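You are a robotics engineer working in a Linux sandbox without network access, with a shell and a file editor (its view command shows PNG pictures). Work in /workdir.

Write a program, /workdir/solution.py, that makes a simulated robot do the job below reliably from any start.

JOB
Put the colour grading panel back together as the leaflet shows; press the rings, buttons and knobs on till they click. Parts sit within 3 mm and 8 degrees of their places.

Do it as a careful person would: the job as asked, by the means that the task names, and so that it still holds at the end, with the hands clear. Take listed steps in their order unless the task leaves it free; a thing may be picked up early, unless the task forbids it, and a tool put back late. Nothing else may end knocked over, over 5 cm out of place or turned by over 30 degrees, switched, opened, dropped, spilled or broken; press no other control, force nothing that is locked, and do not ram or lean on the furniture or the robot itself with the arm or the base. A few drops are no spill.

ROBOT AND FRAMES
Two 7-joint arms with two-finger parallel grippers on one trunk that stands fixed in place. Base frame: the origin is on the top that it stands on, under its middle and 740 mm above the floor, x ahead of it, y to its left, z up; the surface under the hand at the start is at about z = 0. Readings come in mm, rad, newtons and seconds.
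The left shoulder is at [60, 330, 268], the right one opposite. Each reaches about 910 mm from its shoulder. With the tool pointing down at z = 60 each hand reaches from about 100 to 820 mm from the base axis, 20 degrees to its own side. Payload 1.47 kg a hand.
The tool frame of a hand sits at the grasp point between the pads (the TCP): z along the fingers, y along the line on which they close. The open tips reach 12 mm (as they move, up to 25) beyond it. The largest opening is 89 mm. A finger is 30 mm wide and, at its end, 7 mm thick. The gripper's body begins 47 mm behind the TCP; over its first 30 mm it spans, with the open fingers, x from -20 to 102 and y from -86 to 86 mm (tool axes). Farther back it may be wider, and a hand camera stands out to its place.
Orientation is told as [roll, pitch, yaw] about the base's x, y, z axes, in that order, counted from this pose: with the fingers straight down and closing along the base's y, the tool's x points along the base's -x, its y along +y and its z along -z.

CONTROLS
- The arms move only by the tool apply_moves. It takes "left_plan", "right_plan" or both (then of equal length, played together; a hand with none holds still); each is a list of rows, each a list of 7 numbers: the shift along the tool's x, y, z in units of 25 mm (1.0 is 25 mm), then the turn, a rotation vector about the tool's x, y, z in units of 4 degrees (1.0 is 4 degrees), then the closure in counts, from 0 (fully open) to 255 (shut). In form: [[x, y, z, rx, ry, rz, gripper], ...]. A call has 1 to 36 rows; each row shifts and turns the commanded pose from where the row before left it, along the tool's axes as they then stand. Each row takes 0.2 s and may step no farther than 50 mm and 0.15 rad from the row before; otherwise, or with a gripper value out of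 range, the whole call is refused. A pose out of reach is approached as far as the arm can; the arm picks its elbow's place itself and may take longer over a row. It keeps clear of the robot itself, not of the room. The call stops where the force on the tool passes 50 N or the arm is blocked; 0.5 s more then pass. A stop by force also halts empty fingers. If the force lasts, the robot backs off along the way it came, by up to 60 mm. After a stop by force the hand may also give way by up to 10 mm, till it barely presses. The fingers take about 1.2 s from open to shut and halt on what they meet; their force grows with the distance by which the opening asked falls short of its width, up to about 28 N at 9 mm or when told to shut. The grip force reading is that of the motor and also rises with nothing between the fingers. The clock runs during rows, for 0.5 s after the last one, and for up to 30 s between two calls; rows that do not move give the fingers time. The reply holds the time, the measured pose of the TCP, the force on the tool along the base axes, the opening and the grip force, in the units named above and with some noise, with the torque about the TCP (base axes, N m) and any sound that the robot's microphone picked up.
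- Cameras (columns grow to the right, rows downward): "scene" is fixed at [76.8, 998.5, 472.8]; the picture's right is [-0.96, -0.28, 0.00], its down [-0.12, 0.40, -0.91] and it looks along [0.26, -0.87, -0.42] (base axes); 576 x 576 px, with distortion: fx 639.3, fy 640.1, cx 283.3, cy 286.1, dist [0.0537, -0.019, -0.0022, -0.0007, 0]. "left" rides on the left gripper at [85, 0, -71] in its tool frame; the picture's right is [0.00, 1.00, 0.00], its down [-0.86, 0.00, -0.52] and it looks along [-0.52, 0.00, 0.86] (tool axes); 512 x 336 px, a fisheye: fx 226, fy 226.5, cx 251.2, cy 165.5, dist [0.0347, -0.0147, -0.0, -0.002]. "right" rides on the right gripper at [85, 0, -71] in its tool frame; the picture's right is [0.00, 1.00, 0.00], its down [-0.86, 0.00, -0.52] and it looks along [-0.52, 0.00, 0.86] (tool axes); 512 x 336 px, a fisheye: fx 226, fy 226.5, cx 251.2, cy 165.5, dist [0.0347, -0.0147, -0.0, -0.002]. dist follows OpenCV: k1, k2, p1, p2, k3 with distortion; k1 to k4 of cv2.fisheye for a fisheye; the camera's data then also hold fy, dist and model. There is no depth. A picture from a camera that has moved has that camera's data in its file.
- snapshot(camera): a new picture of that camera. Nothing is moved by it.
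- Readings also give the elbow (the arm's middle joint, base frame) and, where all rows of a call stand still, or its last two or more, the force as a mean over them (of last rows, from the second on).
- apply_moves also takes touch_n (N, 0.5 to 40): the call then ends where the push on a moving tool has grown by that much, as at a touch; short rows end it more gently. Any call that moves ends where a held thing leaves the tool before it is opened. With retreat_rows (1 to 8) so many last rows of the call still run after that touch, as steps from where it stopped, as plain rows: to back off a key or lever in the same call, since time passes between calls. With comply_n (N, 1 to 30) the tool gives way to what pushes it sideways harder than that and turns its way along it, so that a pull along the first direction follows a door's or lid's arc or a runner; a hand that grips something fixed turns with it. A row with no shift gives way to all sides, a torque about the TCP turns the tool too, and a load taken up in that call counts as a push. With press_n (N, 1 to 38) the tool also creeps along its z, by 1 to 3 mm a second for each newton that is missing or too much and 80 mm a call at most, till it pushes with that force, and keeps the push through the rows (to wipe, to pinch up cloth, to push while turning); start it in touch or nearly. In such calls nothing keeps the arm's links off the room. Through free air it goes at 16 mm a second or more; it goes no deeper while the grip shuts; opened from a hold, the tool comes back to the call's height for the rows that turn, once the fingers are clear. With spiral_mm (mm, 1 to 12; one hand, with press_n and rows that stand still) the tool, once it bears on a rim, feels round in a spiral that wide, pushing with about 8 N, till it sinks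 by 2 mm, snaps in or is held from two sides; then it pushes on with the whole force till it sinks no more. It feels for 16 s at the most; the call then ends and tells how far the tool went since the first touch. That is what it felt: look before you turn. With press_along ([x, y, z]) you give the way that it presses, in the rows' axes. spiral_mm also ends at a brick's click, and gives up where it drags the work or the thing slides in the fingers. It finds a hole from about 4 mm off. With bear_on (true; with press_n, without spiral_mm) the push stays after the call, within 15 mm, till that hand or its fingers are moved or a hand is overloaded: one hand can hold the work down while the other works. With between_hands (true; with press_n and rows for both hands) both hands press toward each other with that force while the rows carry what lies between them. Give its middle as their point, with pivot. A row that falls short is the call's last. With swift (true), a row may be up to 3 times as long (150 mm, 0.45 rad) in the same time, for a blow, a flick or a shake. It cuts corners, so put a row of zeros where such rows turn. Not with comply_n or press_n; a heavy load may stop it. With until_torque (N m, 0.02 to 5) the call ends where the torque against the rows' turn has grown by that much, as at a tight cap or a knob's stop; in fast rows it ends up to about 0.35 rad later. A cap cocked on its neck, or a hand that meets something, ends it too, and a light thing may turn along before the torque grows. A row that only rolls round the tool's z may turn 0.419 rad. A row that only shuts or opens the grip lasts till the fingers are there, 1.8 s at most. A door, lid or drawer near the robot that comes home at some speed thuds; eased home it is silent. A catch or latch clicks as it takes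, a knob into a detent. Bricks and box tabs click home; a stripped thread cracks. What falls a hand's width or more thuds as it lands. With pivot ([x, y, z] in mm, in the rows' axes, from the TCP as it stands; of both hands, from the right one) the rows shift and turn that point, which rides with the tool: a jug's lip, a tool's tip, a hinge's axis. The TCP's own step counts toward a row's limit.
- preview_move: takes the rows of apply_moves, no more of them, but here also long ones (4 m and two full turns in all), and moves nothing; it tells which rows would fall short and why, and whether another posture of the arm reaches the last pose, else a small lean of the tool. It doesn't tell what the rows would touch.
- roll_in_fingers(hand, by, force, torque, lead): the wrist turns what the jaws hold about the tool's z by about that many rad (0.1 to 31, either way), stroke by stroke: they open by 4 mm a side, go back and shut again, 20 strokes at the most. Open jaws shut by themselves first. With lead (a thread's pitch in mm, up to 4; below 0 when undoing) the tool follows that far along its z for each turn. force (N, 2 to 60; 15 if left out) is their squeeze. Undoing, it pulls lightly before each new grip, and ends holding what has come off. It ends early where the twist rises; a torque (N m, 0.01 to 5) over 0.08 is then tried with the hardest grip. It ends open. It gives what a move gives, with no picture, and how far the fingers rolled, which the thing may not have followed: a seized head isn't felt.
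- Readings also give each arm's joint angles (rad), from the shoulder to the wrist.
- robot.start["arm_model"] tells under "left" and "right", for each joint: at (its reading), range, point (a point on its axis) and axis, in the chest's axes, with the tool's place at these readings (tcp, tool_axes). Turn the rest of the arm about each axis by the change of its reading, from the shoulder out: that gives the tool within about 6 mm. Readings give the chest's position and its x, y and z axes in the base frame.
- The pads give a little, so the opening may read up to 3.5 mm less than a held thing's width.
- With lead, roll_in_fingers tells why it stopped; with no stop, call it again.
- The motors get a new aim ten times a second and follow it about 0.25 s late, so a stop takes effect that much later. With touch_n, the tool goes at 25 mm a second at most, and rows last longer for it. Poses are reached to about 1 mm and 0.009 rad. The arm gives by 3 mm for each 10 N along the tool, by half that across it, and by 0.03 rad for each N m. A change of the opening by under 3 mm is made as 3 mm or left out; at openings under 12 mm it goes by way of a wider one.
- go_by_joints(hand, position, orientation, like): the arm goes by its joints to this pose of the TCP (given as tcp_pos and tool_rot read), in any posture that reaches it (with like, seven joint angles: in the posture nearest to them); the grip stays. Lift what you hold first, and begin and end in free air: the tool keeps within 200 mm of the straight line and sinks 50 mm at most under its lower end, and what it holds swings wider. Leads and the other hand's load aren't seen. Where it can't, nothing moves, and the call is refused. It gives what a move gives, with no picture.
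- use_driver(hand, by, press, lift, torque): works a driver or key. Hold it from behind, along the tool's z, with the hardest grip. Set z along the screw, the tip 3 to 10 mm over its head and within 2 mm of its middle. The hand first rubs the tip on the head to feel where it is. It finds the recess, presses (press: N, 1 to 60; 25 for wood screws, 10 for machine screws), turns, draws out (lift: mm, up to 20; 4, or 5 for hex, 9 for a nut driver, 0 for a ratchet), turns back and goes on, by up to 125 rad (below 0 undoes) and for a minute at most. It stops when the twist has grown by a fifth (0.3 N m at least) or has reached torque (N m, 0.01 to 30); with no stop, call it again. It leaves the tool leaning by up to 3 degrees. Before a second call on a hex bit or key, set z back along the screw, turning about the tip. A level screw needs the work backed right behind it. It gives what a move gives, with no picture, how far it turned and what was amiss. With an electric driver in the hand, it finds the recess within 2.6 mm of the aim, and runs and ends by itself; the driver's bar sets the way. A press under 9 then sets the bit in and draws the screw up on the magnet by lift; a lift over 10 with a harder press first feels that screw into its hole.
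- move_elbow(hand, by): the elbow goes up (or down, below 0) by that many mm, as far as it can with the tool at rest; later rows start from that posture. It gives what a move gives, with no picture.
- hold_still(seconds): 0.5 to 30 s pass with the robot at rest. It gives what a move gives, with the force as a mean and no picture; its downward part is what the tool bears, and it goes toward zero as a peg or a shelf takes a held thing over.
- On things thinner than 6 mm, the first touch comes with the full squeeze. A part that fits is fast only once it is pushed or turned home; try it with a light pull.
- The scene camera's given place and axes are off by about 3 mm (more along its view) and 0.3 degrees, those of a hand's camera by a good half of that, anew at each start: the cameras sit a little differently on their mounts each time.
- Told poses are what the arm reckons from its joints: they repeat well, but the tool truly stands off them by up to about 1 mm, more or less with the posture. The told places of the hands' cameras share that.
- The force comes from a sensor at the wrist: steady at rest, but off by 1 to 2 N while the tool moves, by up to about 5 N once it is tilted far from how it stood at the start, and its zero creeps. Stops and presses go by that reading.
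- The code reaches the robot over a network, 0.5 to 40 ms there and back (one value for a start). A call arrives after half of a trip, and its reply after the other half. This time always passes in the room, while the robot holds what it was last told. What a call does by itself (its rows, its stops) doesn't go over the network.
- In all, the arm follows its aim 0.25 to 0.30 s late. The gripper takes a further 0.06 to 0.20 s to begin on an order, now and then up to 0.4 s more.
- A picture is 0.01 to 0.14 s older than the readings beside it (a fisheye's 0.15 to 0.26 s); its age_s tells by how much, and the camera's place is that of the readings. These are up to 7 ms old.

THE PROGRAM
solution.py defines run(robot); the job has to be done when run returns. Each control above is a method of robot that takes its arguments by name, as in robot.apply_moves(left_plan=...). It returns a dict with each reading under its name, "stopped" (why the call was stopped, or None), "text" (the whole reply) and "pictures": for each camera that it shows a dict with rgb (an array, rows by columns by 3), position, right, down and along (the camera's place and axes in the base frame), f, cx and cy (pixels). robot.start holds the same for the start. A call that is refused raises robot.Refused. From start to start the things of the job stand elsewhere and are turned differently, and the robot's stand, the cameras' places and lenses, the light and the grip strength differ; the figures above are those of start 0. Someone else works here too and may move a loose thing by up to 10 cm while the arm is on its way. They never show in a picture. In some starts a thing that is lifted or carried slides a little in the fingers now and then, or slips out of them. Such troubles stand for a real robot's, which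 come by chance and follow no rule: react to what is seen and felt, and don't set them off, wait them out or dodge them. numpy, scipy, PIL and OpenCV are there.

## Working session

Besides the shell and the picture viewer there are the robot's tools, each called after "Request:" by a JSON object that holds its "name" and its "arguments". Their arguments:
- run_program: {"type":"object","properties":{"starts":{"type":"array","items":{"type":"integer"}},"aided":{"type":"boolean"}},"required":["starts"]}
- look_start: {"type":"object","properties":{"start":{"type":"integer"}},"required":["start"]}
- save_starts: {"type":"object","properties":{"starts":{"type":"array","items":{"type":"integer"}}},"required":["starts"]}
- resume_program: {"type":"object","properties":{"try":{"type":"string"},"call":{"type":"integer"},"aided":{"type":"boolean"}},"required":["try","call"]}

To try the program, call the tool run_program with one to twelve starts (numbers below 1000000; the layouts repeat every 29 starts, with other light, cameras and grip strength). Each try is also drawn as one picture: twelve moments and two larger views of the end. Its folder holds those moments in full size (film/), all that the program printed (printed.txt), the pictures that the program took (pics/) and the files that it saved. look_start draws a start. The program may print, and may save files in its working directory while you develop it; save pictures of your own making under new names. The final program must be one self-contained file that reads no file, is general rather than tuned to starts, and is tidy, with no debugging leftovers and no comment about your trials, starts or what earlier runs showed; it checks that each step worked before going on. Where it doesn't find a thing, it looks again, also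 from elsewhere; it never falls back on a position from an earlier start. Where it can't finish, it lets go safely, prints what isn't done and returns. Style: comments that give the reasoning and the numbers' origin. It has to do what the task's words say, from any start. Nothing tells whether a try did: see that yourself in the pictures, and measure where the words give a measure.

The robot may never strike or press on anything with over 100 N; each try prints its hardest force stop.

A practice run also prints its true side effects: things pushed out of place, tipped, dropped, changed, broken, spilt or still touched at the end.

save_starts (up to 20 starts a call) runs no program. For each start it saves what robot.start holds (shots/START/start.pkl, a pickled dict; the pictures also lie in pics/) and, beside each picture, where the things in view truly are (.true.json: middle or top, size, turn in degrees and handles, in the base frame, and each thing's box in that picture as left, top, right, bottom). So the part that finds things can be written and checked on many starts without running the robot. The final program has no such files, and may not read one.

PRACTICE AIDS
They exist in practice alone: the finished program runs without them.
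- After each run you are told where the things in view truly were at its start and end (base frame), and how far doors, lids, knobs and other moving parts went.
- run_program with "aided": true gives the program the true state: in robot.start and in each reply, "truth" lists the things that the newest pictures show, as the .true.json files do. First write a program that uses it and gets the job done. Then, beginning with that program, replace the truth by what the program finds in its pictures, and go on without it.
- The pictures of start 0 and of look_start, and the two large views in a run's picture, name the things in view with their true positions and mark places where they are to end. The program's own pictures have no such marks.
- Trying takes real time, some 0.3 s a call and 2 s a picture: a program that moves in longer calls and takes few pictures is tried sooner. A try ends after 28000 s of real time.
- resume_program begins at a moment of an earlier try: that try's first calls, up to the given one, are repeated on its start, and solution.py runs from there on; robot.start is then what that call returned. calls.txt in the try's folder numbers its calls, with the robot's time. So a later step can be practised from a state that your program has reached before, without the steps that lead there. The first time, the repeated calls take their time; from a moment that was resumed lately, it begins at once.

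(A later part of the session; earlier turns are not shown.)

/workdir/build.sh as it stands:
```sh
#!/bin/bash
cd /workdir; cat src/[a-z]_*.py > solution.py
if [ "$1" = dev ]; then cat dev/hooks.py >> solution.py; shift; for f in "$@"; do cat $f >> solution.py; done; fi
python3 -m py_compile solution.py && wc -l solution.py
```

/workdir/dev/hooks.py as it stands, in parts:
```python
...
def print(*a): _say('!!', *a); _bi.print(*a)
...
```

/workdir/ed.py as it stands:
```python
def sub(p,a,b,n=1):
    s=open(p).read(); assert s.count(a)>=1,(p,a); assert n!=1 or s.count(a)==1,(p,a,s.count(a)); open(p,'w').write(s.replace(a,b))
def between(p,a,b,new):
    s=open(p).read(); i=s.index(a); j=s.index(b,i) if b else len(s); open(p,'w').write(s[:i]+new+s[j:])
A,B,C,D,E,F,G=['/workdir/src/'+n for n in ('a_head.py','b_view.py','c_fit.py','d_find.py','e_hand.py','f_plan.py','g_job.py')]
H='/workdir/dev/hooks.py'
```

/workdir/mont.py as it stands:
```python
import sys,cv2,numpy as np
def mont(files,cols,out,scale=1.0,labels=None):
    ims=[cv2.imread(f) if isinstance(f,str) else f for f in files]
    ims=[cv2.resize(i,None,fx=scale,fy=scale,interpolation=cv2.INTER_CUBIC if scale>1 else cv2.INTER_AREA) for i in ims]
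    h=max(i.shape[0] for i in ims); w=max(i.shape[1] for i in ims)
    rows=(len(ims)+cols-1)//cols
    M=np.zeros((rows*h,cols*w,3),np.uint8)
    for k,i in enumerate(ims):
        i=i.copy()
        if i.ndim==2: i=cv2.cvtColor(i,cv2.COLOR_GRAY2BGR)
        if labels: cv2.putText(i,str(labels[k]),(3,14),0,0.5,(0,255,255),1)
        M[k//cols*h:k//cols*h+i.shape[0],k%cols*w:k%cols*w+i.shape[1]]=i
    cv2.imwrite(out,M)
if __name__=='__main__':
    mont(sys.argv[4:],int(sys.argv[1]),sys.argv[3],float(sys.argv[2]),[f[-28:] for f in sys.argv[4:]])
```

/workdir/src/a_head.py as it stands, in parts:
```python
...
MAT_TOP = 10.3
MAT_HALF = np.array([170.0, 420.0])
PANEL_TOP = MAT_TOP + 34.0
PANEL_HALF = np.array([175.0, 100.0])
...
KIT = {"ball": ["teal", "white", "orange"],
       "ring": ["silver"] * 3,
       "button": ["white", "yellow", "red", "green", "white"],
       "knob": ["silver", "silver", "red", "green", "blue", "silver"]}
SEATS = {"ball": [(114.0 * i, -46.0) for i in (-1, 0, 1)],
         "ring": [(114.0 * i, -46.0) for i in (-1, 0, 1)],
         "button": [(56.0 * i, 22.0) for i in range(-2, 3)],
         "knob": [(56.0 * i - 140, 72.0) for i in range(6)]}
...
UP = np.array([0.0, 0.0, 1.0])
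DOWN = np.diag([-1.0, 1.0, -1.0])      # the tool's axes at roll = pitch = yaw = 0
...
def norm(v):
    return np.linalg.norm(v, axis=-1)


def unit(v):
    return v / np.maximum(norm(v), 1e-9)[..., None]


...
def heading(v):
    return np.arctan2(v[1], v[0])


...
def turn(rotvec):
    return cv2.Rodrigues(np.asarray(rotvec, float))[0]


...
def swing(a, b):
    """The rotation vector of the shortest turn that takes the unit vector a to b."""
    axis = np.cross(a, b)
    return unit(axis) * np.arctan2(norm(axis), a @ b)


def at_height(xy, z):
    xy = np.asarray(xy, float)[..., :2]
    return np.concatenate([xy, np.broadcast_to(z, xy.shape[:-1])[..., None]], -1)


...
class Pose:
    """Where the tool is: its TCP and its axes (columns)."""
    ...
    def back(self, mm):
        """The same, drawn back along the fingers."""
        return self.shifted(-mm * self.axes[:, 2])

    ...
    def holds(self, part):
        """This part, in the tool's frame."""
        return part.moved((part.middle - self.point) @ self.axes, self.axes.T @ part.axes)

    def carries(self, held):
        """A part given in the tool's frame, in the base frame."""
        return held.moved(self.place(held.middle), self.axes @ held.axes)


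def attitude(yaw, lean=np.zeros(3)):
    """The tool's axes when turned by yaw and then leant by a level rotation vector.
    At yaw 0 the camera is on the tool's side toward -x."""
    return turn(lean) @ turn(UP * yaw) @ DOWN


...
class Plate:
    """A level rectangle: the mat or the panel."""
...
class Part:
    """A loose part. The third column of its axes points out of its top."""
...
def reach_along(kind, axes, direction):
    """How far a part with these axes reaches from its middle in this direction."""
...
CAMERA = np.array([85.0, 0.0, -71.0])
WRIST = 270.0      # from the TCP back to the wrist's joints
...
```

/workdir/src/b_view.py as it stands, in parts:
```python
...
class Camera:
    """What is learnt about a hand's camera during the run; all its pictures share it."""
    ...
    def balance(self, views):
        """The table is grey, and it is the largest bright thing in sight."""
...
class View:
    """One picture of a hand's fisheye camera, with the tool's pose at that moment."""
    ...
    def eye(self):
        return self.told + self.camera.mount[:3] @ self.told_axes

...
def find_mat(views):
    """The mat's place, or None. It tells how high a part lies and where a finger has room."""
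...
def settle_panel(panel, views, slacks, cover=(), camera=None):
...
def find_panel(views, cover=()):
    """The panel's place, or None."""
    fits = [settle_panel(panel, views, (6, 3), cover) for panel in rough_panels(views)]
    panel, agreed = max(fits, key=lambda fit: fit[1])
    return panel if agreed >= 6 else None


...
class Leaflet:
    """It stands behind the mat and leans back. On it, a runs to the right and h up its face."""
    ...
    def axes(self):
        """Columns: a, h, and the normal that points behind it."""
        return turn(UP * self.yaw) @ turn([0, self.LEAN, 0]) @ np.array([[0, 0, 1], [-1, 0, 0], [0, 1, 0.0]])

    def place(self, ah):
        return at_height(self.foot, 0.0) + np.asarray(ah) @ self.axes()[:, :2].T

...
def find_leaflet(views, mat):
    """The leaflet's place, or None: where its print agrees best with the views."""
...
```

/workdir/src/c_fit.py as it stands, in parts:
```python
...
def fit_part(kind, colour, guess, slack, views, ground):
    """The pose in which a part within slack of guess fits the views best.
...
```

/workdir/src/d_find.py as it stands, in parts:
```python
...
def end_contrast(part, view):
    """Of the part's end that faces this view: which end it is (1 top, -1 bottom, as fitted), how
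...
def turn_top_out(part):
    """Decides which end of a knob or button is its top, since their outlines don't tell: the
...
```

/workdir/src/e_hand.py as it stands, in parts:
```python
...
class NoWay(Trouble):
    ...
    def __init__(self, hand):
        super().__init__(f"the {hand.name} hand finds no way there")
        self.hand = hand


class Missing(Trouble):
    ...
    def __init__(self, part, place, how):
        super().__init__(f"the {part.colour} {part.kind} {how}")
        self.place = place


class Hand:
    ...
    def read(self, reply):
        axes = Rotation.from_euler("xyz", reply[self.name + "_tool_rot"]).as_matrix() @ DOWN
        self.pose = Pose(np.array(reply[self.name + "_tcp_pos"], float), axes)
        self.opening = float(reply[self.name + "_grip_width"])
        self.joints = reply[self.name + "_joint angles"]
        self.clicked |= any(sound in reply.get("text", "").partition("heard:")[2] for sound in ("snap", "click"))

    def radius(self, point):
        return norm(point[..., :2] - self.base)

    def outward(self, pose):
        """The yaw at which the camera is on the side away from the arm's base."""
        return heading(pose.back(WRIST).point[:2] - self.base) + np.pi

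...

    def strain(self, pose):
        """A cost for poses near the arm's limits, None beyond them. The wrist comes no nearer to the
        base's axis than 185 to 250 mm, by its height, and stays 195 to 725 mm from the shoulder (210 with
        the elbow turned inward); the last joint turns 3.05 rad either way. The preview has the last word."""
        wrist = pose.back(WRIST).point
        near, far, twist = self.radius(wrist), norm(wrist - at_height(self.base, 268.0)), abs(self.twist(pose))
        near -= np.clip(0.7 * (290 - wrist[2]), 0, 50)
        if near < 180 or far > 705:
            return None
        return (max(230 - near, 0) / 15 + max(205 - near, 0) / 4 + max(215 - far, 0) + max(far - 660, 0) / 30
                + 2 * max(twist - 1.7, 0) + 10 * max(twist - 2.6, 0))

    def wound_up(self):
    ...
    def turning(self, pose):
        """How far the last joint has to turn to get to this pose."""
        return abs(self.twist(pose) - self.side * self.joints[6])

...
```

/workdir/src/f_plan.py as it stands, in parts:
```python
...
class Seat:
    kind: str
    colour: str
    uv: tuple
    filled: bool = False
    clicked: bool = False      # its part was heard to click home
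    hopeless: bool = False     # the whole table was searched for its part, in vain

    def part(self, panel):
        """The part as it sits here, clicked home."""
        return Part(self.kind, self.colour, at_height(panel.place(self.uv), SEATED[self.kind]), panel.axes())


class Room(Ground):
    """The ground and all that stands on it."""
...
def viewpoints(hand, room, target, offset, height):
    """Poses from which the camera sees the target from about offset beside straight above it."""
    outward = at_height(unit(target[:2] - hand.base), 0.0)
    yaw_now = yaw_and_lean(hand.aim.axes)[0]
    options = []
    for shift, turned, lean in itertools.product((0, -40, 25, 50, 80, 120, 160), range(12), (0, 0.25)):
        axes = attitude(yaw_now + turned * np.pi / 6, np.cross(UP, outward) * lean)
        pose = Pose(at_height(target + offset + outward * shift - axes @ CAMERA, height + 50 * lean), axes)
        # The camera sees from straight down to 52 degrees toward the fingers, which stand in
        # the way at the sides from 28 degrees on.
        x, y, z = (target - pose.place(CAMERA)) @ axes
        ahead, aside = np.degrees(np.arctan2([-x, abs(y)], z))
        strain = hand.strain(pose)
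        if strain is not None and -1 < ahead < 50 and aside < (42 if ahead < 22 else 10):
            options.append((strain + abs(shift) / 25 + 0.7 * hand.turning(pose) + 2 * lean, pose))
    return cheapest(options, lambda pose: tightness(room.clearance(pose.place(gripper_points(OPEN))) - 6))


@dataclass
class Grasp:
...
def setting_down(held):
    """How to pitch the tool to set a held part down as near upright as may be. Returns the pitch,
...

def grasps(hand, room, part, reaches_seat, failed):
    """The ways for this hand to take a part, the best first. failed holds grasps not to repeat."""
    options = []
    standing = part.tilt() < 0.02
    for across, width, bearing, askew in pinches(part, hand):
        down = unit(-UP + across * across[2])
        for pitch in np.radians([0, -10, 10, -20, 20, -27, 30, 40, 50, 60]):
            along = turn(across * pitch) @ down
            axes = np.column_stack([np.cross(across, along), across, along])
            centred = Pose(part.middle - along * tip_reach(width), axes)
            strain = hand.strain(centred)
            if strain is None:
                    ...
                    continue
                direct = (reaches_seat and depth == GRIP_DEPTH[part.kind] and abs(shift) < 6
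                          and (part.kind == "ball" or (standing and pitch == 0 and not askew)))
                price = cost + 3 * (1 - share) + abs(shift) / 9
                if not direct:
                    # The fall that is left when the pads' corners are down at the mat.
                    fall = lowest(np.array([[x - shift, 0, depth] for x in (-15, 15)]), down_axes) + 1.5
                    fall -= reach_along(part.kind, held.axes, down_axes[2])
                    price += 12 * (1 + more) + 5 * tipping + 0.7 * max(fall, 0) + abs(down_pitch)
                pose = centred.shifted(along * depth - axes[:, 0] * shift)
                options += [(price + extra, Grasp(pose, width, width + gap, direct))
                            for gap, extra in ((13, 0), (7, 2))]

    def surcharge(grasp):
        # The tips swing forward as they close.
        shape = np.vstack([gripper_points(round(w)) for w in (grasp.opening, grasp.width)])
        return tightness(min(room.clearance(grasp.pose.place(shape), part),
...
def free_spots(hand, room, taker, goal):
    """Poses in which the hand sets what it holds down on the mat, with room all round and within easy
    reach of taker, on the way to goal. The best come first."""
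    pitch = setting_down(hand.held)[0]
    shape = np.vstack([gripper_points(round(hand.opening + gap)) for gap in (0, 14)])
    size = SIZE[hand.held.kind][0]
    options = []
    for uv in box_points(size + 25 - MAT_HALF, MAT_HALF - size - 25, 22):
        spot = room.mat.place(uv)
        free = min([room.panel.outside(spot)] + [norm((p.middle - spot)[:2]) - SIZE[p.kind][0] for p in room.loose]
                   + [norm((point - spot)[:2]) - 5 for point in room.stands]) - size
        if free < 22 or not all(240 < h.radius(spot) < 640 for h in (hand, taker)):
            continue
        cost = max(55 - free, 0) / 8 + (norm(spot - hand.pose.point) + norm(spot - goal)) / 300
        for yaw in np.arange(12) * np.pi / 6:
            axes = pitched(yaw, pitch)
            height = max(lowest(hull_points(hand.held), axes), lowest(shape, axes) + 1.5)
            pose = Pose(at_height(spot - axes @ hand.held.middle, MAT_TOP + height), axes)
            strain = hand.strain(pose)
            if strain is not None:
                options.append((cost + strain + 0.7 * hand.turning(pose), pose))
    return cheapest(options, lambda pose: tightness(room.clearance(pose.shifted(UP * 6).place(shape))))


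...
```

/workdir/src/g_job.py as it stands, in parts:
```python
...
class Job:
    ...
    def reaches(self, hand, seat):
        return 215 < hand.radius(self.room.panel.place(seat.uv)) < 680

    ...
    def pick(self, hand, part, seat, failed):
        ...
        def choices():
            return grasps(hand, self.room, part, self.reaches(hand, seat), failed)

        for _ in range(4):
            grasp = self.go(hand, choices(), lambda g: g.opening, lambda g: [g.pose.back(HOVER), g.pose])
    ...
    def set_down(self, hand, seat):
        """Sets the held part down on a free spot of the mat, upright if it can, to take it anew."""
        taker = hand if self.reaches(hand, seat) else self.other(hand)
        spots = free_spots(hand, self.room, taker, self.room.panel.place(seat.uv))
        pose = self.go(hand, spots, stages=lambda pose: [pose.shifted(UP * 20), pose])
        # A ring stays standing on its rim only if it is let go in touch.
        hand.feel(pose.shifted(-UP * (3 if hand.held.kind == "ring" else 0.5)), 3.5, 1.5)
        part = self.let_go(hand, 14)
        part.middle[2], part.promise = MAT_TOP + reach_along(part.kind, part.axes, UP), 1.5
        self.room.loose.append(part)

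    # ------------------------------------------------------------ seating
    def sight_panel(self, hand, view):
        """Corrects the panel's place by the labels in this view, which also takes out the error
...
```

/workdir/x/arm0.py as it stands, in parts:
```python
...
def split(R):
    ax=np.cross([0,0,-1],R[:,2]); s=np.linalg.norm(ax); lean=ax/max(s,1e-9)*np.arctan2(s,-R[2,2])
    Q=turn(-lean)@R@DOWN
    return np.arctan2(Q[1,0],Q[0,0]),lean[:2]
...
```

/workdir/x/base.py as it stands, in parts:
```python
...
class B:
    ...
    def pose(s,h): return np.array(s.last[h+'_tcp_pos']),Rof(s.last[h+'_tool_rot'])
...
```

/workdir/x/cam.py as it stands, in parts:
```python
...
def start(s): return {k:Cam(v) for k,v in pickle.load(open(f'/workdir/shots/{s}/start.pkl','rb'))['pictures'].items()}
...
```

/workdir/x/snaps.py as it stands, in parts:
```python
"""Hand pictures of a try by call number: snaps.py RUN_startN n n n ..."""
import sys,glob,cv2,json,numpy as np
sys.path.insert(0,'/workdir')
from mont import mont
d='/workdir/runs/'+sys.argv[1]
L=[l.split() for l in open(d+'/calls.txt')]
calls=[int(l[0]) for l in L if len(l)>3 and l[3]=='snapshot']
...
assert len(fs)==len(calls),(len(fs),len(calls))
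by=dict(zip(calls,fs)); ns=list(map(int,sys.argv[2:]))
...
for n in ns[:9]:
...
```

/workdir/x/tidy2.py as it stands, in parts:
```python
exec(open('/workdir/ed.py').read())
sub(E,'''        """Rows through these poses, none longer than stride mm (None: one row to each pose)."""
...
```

View /workdir/v/a.png

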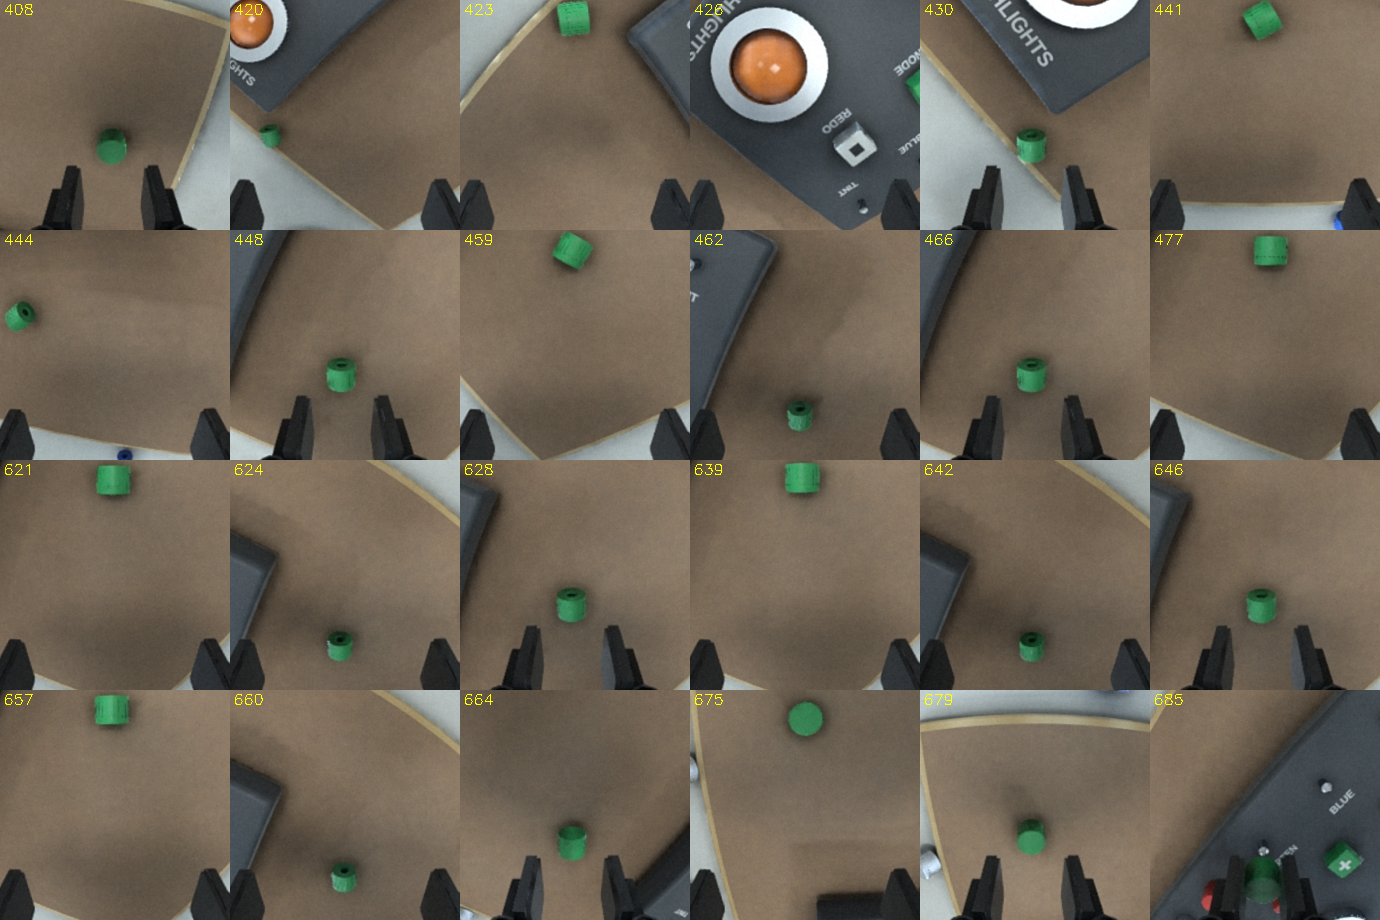

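```bash
cd /workdir; cat > x/replay.py <<'EOF'
import sys, glob, json, cv2, numpy as np
exec(''.join(open(f).read() for f in sorted(glob.glob('/workdir/src/[a-z]_*.py'))))
CAMS={'left':Camera(),'right':Camera()}
def load(f,opening=89.0):
    j=json.load(open(f[:-4]+'.json')); j['rgb']=cv2.imread(f)[...,::-1]
    ax=np.array([j['right'],j['down'],j['along']],float)
    u,_,vt=np.linalg.svd(ax.T@unit(np.array([[0,1,0],[-0.86,0,-0.52],[-0.52,0,0.86]]))); tool=u@vt
    return View(j,np.array(j['position'])-tool@CAMERA,tool,opening,CAMS[f.split('_')[-1][:-4]])
def tryof(name):
    d='/workdir/runs/'+name
    calls=[int(l.split()[0]) for l in open(d+'/calls.txt') if 'snapshot' in l]
    fs=[f for f in sorted(glob.glob(d+'/pics/*.png'),key=lambda f:int(f.split('/')[-1].split('_')[0])) if not f.split('/')[-1].startswith('000')]
    by=dict(zip(calls,fs)); V=[load(f) for f in fs[:18]]
    for c in CAMS.values(): c.__init__(); c.balance([v for v in V[:10] if v.camera is c])
    mat,panel=find_mat(V[:10]),find_panel(V[:10])
    for c in CAMS.values(): panel,_=settle_panel(panel,[v for v in V[:16] if v.camera is c],(4,2),camera=c)
    seats=[Seat(k,c,uv) for k in KIT for c,uv in zip(KIT[k],SEATS[k])]
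    return by,Room(mat,panel,find_leaflet(V[:10],mat),seats)
EOF
python3 - <<'EOF'
exec(open('/workdir/x/replay.py').read())
by,room=tryof('032_start94')
def foot(v): return at_height(v.eye,20.)
for a,b,c in [(423,426,430),(441,444,448),(459,462,466),(477,480,484),(621,624,628),(639,642,646),(657,660,664)]:
    va,vb,vc=load(by[a]),load(by[b]),load(by[c],33)
    g=vc.tcp+vc.tool[:,2]*(vc.tcp[2]-20)/-vc.tool[2,2]
    f=fit_part('knob','green',g,12,[va,vb],room)
    print(a,f.middle.round(1),'top',f.axes[:,2].round(2),'sh %.2f'%f.share,[np.round(end_contrast(f,v),2).tolist() for v in (va,vb,vc)])
    turn_top_out(f); print('    after',f.axes[:,2].round(2),'top.camera side %.2f'%(f.axes[:,2]@vc.tool[:,0]), 'tool z',vc.tool[:,2].round(2))
EOF
```

```text
423 [ 209.9 -142.6   20.3] top [0.6 0.8 0. ] sh 0.45 [[-1.0, 0.01, 1.0, 1.11], [1.0, 0.57, 0.24, 1.11], [1.0, 0.61, 0.56, 1.19]]
    after [-0.6 -0.8 -0. ] top.camera side -1.00 tool z [ 0.  0. -1.]
441 [ 308.  -202.7   20.3] top [ 0.86  0.51 -0.  ] sh 0.46 [[-1.0, 0.01, 0.92, 1.14], [1.0, 0.57, 0.27, 0.81], [1.0, 0.61, 0.3, 0.93]]
    after [-0.86 -0.51  0.  ] top.camera side -1.00 tool z [ 0.  0. -1.]
459 [ 328.3 -203.3   20.3] top [-0.87 -0.49 -0.  ] sh 0.38 [[1.0, 0.01, 0.98, 1.17], [-1.0, 0.58, 0.18, 0.67], [-1.0, 0.62, 0.3, 0.87]]
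    after [-0.87 -0.49 -0.  ] top.camera side -1.00 tool z [-0.  0. -1.]
477 [ 351.8 -209.    20.3] top [ 0.86  0.5  -0.  ] sh 0.46 [[-1.0, 0.01, 0.92, 1.22], [1.0, 0.58, 0.21, 0.83], [1.0, 0.62, 0.35, 0.75]]
    after [-0.86 -0.5   0.  ] top.camera side -1.00 tool z [ 0. -0. -1.]
621 [ 390.7 -204.3   20.3] top [ 0.87  0.49 -0.  ] sh 0.46 [[-1.0, 0.01, 0.92, 1.14], [1.0, 0.58, 0.21, 0.57], [1.0, 0.62, 0.26, 0.75]]
    after [-0.87 -0.49  0.  ] top.camera side -1.00 tool z [-0. -0. -1.]
639 [ 391.9 -202.9   20.3] top [ 0.87  0.49 -0.  ] sh 0.46 [[-1.0, 0.02, 0.98, 1.17], [1.0, 0.57, 0.29, 1.01], [1.0, 0.62, 0.32, 0.88]]
    after [-0.87 -0.49  0.  ] top.camera side -1.00 tool z [ 0. -0. -1.]
657 [ 390.7 -203.2   20.3] top [-0.86 -0.51 -0.  ] sh 0.46 [[1.0, 0.01, 1.02, 1.22], [-1.0, 0.58, 0.18, 0.68], [1.0, 0.62, 0.98, 1.15]]
    after [-0.86 -0.51 -0.  ] top.camera side 1.00 tool z [-0. -0. -1.]
```

```bash
cd /workdir
sed -n '325,364p' runs/032_start99/calls.txt | awk '{printf "%s@%s:%s ", $1,$2,substr($4,1,4)}'; echo; python3 x/snaps.py 032_start99 333 337 347 360 364 368 | head -6
```

```text
325@456.4:snap 326@457.4:appl 327@462.0:appl 328@469.7:appl 329@470.8:appl 330@471.7:appl 331@471.8:prev 332@474.7:appl 333@474.7:snap 334@475.2:prev 335@477.7:appl 336@477.7:prev 337@477.8:snap 338@480.9:appl 339@482.2:appl 340@483.2:appl 341@489.1:appl 342@490.8:go_b 343@491.5:appl 344@491.6:prev 345@499.3:appl 346@502.0:appl 347@502.1:snap 348@503.1:appl 349@505.7:appl 350@506.4:appl 351@507.4:appl 352@507.6:prev 353@512.0:appl 354@514.6:appl 355@515.6:appl 356@516.5:appl 357@521.3:appl 358@521.3:prev 359@524.0:appl 360@524.0:snap 361@528.6:appl 362@528.6:prev 363@531.5:appl 364@531.5:snap 
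333 73_right.png [374.1, -120.0, 164.4] [0.3069, -0.4127, -0.8576]
337 77_right.png [323.1, -50.2, 156.1] [0.3083, -0.4138, -0.8565]
347 88_right.png [346.0, 220.7, 173.1] [0.4345, -0.2805, -0.8558]
360 401_left.png [418.7, 172.9, 220.2] [-0.4978, 0.1507, -0.854]
364 06_right.png [473.7, -151.0, 164.7] [-0.4918, -0.1481, -0.8581]
368 10_right.png [557.1, -134.7, 155.8] [-0.4976, -0.1444, -0.8554]
```

View /workdir/v/a.png

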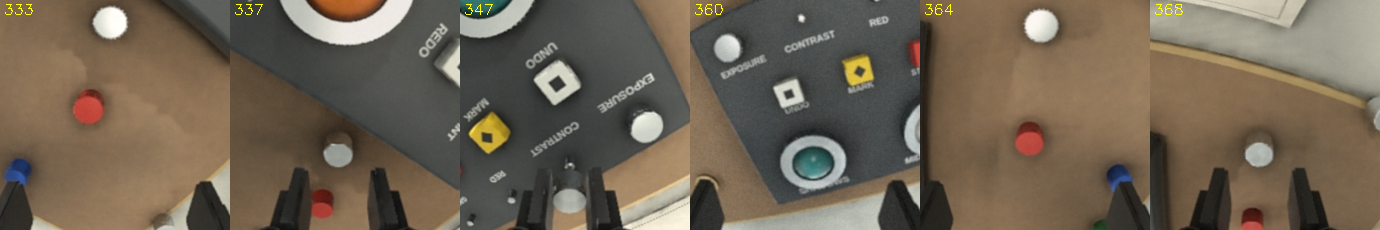

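```bash
cd /workdir; cat > x/fix3.py <<'EOF'
exec(open('/workdir/ed.py').read())
sub(F,"""    hopeless: bool = False     # the whole table was searched for its part, in vain
""","""    hopeless: bool = False     # the whole table was searched for its part, in vain
    set_downs: int = 0         # how often its part was set down to be taken anew
""")
sub(F,'''def grasps(hand, room, part, reaches_seat, failed):
    """The ways for this hand to take a part, the best first. failed holds grasps not to repeat."""
    options = []
''','''def grasps(hand, room, part, reaches_seat, set_downs, failed):
    """The ways for this hand to take a part, the best first. failed holds grasps not to repeat."""
    options = []
    # The price of each further grasp. Two set-downs turn any part upright; after more, an awkward
    # grasp that gets on is better than going round in circles.
    detour = 12 + 4 * max(set_downs - 2, 0)
''')
sub(F,"price += 12 * (1 + more) + 5 * tipping","price += detour * (1 + more) + 5 * tipping")
sub(F,"""    pitch = setting_down(hand.held)[0]
    shape""","""    pitch, _, more = setting_down(hand.held)
    shape""")
sub(F,"""            strain = hand.strain(pose)
            if strain is not None:
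                options.append((cost + strain + 0.7 * hand.turning(pose), pose))
""","""            strain = hand.strain(pose)
            if strain is not None and more == 1:
                # Left on its side, it has to be taken next with the camera at its top's end.
                strain += taker.twist_strain(Pose(spot, attitude(heading(-axes @ hand.held.axes[:, 2]))))
            if strain is not None:
                options.append((cost + strain + 0.7 * hand.turning(pose), pose))
""")
sub(E,'''    def strain(self, pose):
        """A cost for poses near the arm's limits, None beyond them. The wrist comes no nearer to the
        base's axis than 185 to 250 mm, by its height, and stays 195 to 725 mm from the shoulder (210 with
        the elbow turned inward); the last joint turns 3.05 rad either way. The preview has the last word."""
        wrist = pose.back(WRIST).point
        near, far, twist = self.radius(wrist), norm(wrist - at_height(self.base, 268.0)), abs(self.twist(pose))
''','''    def twist_strain(self, pose):
        """A cost for poses near the ends of the last joint, which turns 3.05 rad either way."""
        twist = abs(self.twist(pose))
        return 2 * max(twist - 1.7, 0) + 10 * max(twist - 2.6, 0)

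    def strain(self, pose):
        """A cost for poses near the arm's limits, None beyond them. The wrist comes no nearer to the
        base's axis than 185 to 250 mm, by its height, and stays 195 to 725 mm from the shoulder (210 with
        the elbow turned inward). The preview has the last word."""
        wrist = pose.back(WRIST).point
        near, far = self.radius(wrist), norm(wrist - at_height(self.base, 268.0))
''')
sub(E,"""                + 2 * max(twist - 1.7, 0) + 10 * max(twist - 2.6, 0))
""","""                + self.twist_strain(pose))
""")
sub(G,"self.reaches(hand, seat), failed)\n\n        for _ in range(4)","self.reaches(hand, seat), seat.set_downs, failed)\n\n        for _ in range(4)")
sub(G,"""        self.room.loose.append(part)

    # ------------------------------------------------------------ seating""","""        self.room.loose.append(part)
        seat.set_downs += 1

    # ------------------------------------------------------------ seating""")
EOF
cp -r src x/src_v1; python3 x/fix3.py; cat > x/loop.py <<'EOF'
"""Planner only: how many grasps does a lying or upside-down part need from many places and headings?"""
import sys, glob, collections, numpy as np
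exec(''.join(open(f).read() for f in sorted(glob.glob(sys.argv[1]+'/[a-z]_*.py'))))
new='set_downs' in open(sys.argv[1]+'/f_plan.py').read()
class R: pass
def mkhand(name):
    r=R(); r.start={name+'_tool_rot':[0,0,0],name+'_tcp_pos':[380,-50,300],name+'_grip_width':89,name+'_joint angles':[0]*7}
    return Hand(r,name)
def put(h,pose): h.aim=h.pose=pose; h.joints=[0]*6+[h.side*h.twist(pose)]
rng=np.random.default_rng(int(sys.argv[2])); cnt=collections.Counter()
for trial in range(int(sys.argv[3])):
    y0=rng.choice([-50,0,50,100,200])
    seats=[Seat(k,c,uv) for k in KIT for c,uv in zip(KIT[k],SEATS[k])]
    room=Room(Plate(np.array([360.,y0]),0,MAT_HALF,MAT_TOP),Plate(np.array([340.,y0]),-np.pi/2,PANEL_HALF,PANEL_TOP),Leaflet(np.array([570.,y0]),0),seats)
    kind=rng.choice(['knob','button']); tilt=rng.choice([np.pi/2,np.pi/2,np.pi])
    name=rng.choice(['right','right','left']); h=mkhand(name)
    ax=turn(UP*rng.uniform(0,6.28))@turn([0,tilt,0])
    p=Part(kind,'green',np.array([rng.uniform(230,480),y0+h.side*rng.uniform(230,390),0]),ax); p.middle[2]=MAT_TOP+reach_along(kind,ax,UP)
    if not 200<h.radius(p.middle)<640: continue
    goal=room.panel.place((0,72)); n=0
    while n<10:
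        put(h,Pose(at_height(p.middle,100.),attitude(h.outward(Pose(p.middle,DOWN))+rng.uniform(-1.5,1.5))))
        h.held=None; room.loose=[p]
        g=next(grasps(h,room,p,True,*([n] if new else []),[]),None)
        if g is None: n=-1; break
        if g.direct: break
        put(h,g.pose); h.held=g.pose.holds(p); h.opening=g.width; room.loose=[]
        s=next(free_spots(h,room,h,goal),None)
        if s is None: n=-2; break
        q=s.carries(h.held); up=q.axes[2]
        face=np.eye(3)[np.abs(up).argmax()]*np.sign(up) if kind=='button' or abs(up[2])>0.7 else unit(up*[1,1,0])
        q.axes=turn(swing(q.axes@face,UP))@q.axes; q.middle[2]=MAT_TOP+reach_along(kind,q.axes,UP); p=q; n+=1
    cnt[(str(kind),round(np.degrees(tilt)),n)]+=1
print(sorted(cnt.items()))
EOF
(time python3 x/loop.py x/src_v1 0 200) 2>&1 | grep -v -e user -e sys & (python3 x/loop.py src 0 200 | sed 's/^/NEW /'); wait
cat > solution.py <<'EOF'
def run(robot):
    print(robot.start["text"][:900])
    r = robot.snapshot(camera="right")
    print([t for t in r.get("truth", []) if "silver" in t["name"]])
EOF
```

```text
NEW [(('button', 90, 1), 59), (('button', 90, 2), 2), (('button', 180, 2), 34), (('knob', 90, 1), 70), (('knob', 180, 2), 27)]
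[(('button', 90, 1), 58), (('button', 90, 3), 1), (('button', 90, 10), 1), (('button', 180, 2), 37), (('knob', 90, 1), 64), (('knob', 180, 2), 31)]

real	3m21.269s
```

Request:
{"name": "resume_program", "arguments": {"try": "032_start99", "call": 349, "aided": true}}

```text
start 99: the program ran to its end; ended at 506 s after 1 calls; force stops 0; side effects: gp knob1 is still touched; picture: runs/033_start99/film.png
truly, at the start (base frame, mm): grading panel middle [353.0, 86.0, 33.0], turned -87.0 degrees; teal trackball middle [360.0, 435.0, 33.0], turned -90.0 degrees; white trackball middle [445.0, 345.0, 33.0], turned -90.0 degrees; orange trackball middle [190.0, 230.0, 32.0], turned -2.0 degrees; trackball ring middle [281.0, 447.0, 17.0], turned 49.0 degrees; trackball ring middle [360.0, 345.0, 17.0], turned -90.0 degrees; trackball ring middle [450.0, 435.0, 17.0], turned -90.0 degrees; silver panel knob middle [527.0, -235.0, 19.0], turned -18.0 degrees; silver panel knob middle [373.0, -120.0, 19.0], turned 38.0 degrees; red panel knob middle [395.0, -174.0, 19.0], turned 56.0 degrees; green panel knob middle [307.0, -283.0, 19.0], turned -33.0 degrees; blue panel knob middle [378.0, -262.0, 19.0], turned 44.0 degrees; silver panel knob middle [512.0, -298.0, 19.0], turned -28.0 degrees; white panel button middle [250.0, -307.0, 16.0], turned 127.0 degrees; yellow panel button middle [281.0, -143.0, 16.0], turned 38.0 degrees; red panel button middle [199.0, -269.0, 16.0], turned 72.0 degrees
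truly, at the end (base frame, mm): grading panel middle [353.0, 85.0, 33.0], turned -87.0 degrees; teal trackball middle [301.0, 198.0, 42.0], turned -152.0 degrees; white trackball middle [307.0, 83.0, 42.0], turned -70.0 degrees; orange trackball middle [312.0, -32.0, 42.0], turned 38.0 degrees; trackball ring middle [313.0, -32.0, 51.0], turned 107.0 degrees; trackball ring middle [301.0, 198.0, 51.0], turned -130.0 degrees; trackball ring middle [307.0, 83.0, 51.0], turned -150.0 degrees; silver panel knob middle [527.0, -235.0, 19.0], turned -18.0 degrees; silver panel knob middle [425.0, 172.0, 64.0], turned 66.0 degrees; red panel knob middle [395.0, -174.0, 19.0], turned 56.0 degrees; green panel knob middle [307.0, -283.0, 19.0], turned -33.0 degrees; blue panel knob middle [378.0, -262.0, 19.0], turned 44.0 degrees; silver panel knob middle [417.0, 229.0, 53.0], turned 173.0 degrees; white panel button middle [380.0, -26.0, 51.0], turned -177.0 degrees; yellow panel button middle [372.0, 142.0, 51.0], turned 93.0 degrees; red panel button middle [375.0, 86.0, 51.0], turned 93.0 degrees
clock: 505.7
left_tcp_pos: [259.8, 520.5, 260.0]
left_tool_rot: [0.0, -0.002, -2.386]
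left_ft_force: [-0.4, -0.2, 0.5]
left_torque: [0.03, -0.06, -0.01]
left_grip_width: 88.4
left_grip_force: 0.0
left_joint angles: [-0.473, -0.726, -0.225, 2.546, -0.154, 1.312, 0.154]
left_elbow: [-84.0, 268.8, 521.0]
right_tcp_pos: [420.4, 175.2, 91.7]
right_tool_rot: [0.002, 0.0, -0.579]
right_ft_force: [0.4, -0.1, 0.0]
right_torque: [-0.03, 0.07, -0.02]
right_grip_width: 19.7
right_grip_force: 27.5
right_joint angles: [0.6, 0.702, 0.461, 1.518, -0.347, 1.002, -1.408]
right_elbow: [233.1, -183.9, 460.9]
right joints allow a turn about the tool's z of: [5.061, -1.92]
chest position: [0.1, -0.0, 268.0]
chest axes: [[1.0, 0.0, 0.0], [0.0, 1.0, 0.0], [0.0, 0.0, 1.0]]
stopped in row 10 (right hand): the force on the tool changed by as much as was asked; the commanded pose now lies on the row's line, as far 
[{'name': 'silver panel knob', 'centre': [527.0, -235.0, 19.0], 'size': [20.0, 20.0, 17.0], 'yaw': -18.0, 'tilt': 0, 'foot_top_z': [10.0, 27.0]}, {'name': 'silver panel knob', 'centre': [425.0, 172.0, 64.0], 'size': [20.0, 20.0, 17.0], 'yaw': 66.0, 'tilt': 1, 'foot_top_z': [55.0, 72.0]}, {'name': 'silver panel knob', 'centre': [417.0, 229.0, 53.0], 'size': [20.0, 20.0, 17.0], 'yaw': 173.0, 'tilt': 0, 'foot_top_z': [45.0, 62.0]}]
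```

```bash
cd /workdir
cat dev/slip.py dev/bk.py | head -50; ./build.sh dev; awk 'length>120 {print FILENAME": "FNR}' src/*.py
```

```text
# injected slips: every part of these kinds is let go once, somewhere on its way
import random as _rnd
_SLIP = dict(kinds=SLIP_KINDS, done=[])
_ins0 = Job.insert
def _ins(self, hand, seat):
    key = (seat.kind, seat.uv)
    if seat.kind in _SLIP["kinds"] and _SLIP["done"].count(key) < globals().get("TIMES", 1):
        _SLIP["done"].append(key); _SLIP['armed'] = True
    return _ins0(self, hand, seat)
Job.insert = _ins
_mv0 = Hand.move
def _mv(self, poses, exact=True):
    if self.held and _SLIP.pop('armed', None):
        stride = 15 if self.held.kind == 'ball' else 28
        rows = self.rows(poses, stride)
        k = _rnd.randint(2, max(len(rows) - 3, 2)) if _rnd.random() < .7 else min(_rnd.randint(4, 9), len(rows) - 3)
        for first in range(0, max(k - 20, 0), 20): self.play(rows[first:first + 20]); done = first + 20
        done = 0 if k <= 20 else done
        c = int((89.3 - self.opening - 14) / 0.352)
        self.play(rows[done:k] + [r[:6] + [c] for r in rows[k:k + 5]])
        _say('INJECT', self.held.colour, self.held.kind, k, len(rows), self.pose.point)
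        self.play(self.still(7))
        return
    return _mv0(self, poses, exact)
Hand.move = _mv
_td0 = Job.to_do
def _td(self, kinds): return _td0(self, [k for k in kinds if k in DO_KINDS])
Job.to_do = _td
SLIP_KINDS = ('button', 'knob'); DO_KINDS = ('ball', 'ring', 'button', 'knob'); _LIMIT[0] = 2300
2385 solution.py
```

Request:
{"name": "run_program", "arguments": {"starts": [94]}}

```text
start 94: the program ran to its end; ended at 788 s after 528 calls; force stops 0; side effects: none; picture: runs/034_start94/film.png
truly, at the start (base frame, mm): grading panel middle [340.0, 50.0, 33.0], turned -90.0 degrees; teal trackball middle [192.0, 191.0, 32.0], turned -79.0 degrees; white trackball middle [445.0, 295.0, 33.0], turned -90.0 degrees; orange trackball middle [275.0, 295.0, 33.0], turned -90.0 degrees; trackball ring middle [311.0, 381.0, 17.0], turned -84.0 degrees; trackball ring middle [360.0, 295.0, 17.0], turned -90.0 degrees; trackball ring middle [450.0, 385.0, 17.0], turned -90.0 degrees; silver panel knob middle [542.0, -254.0, 13.0], turned 170.0 degrees; silver panel knob middle [360.0, -187.0, 19.0], turned -136.0 degrees; red panel knob middle [489.0, -395.0, 10.0], turned -177.0 degrees; green panel knob middle [256.0, -266.0, 19.0], turned -124.0 degrees; blue panel knob middle [399.0, -397.0, 10.0], turned -179.0 degrees; silver panel knob middle [407.0, -202.0, 19.0], turned -46.0 degrees; white panel button middle [298.0, -151.0, 16.0], turned -143.0 degrees; yellow panel button middle [201.0, -266.0, 16.0], turned 88.0 degrees; red panel button middle [286.0, -362.0, 16.0], turned 50.0 degrees
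truly, at the end (base frame, mm): grading panel middle [339.0, 48.0, 33.0], turned -91.0 degrees; teal trackball middle [294.0, 163.0, 42.0], turned -100.0 degrees; white trackball middle [293.0, 49.0, 42.0], turned -150.0 degrees; orange trackball middle [292.0, -67.0, 42.0], turned -11.0 degrees; trackball ring middle [293.0, 49.0, 51.0], turned -85.0 degrees; trackball ring middle [294.0, 164.0, 51.0], turned -130.0 degrees; trackball ring middle [292.0, -66.0, 51.0], turned -151.0 degrees; silver panel knob middle [409.0, -92.0, 53.0], turned 33.0 degrees; silver panel knob middle [412.0, 132.0, 53.0], turned -97.0 degrees; red panel knob middle [411.0, 76.0, 53.0], turned 167.0 degrees; green panel knob middle [411.0, 20.0, 53.0], turned 96.0 degrees; blue panel knob middle [410.0, -36.0, 53.0], turned 136.0 degrees; silver panel knob middle [412.0, 188.0, 53.0], turned 113.0 degrees; white panel button middle [362.0, 160.0, 51.0], turned -91.0 degrees; yellow panel button middle [361.0, 104.0, 51.0], turned 180.0 degrees; red panel button middle [361.0, 48.0, 51.0], turned 89.0 degrees
green button: the green button wasn't between the fingers
The panel is put together.
clock 788 calls 528 pics 99 real 1047 cpu 45
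```

```bash
cd /workdir; ./build.sh dev dev/slip.py dev/bk.py
```

```text
2414 solution.py
```

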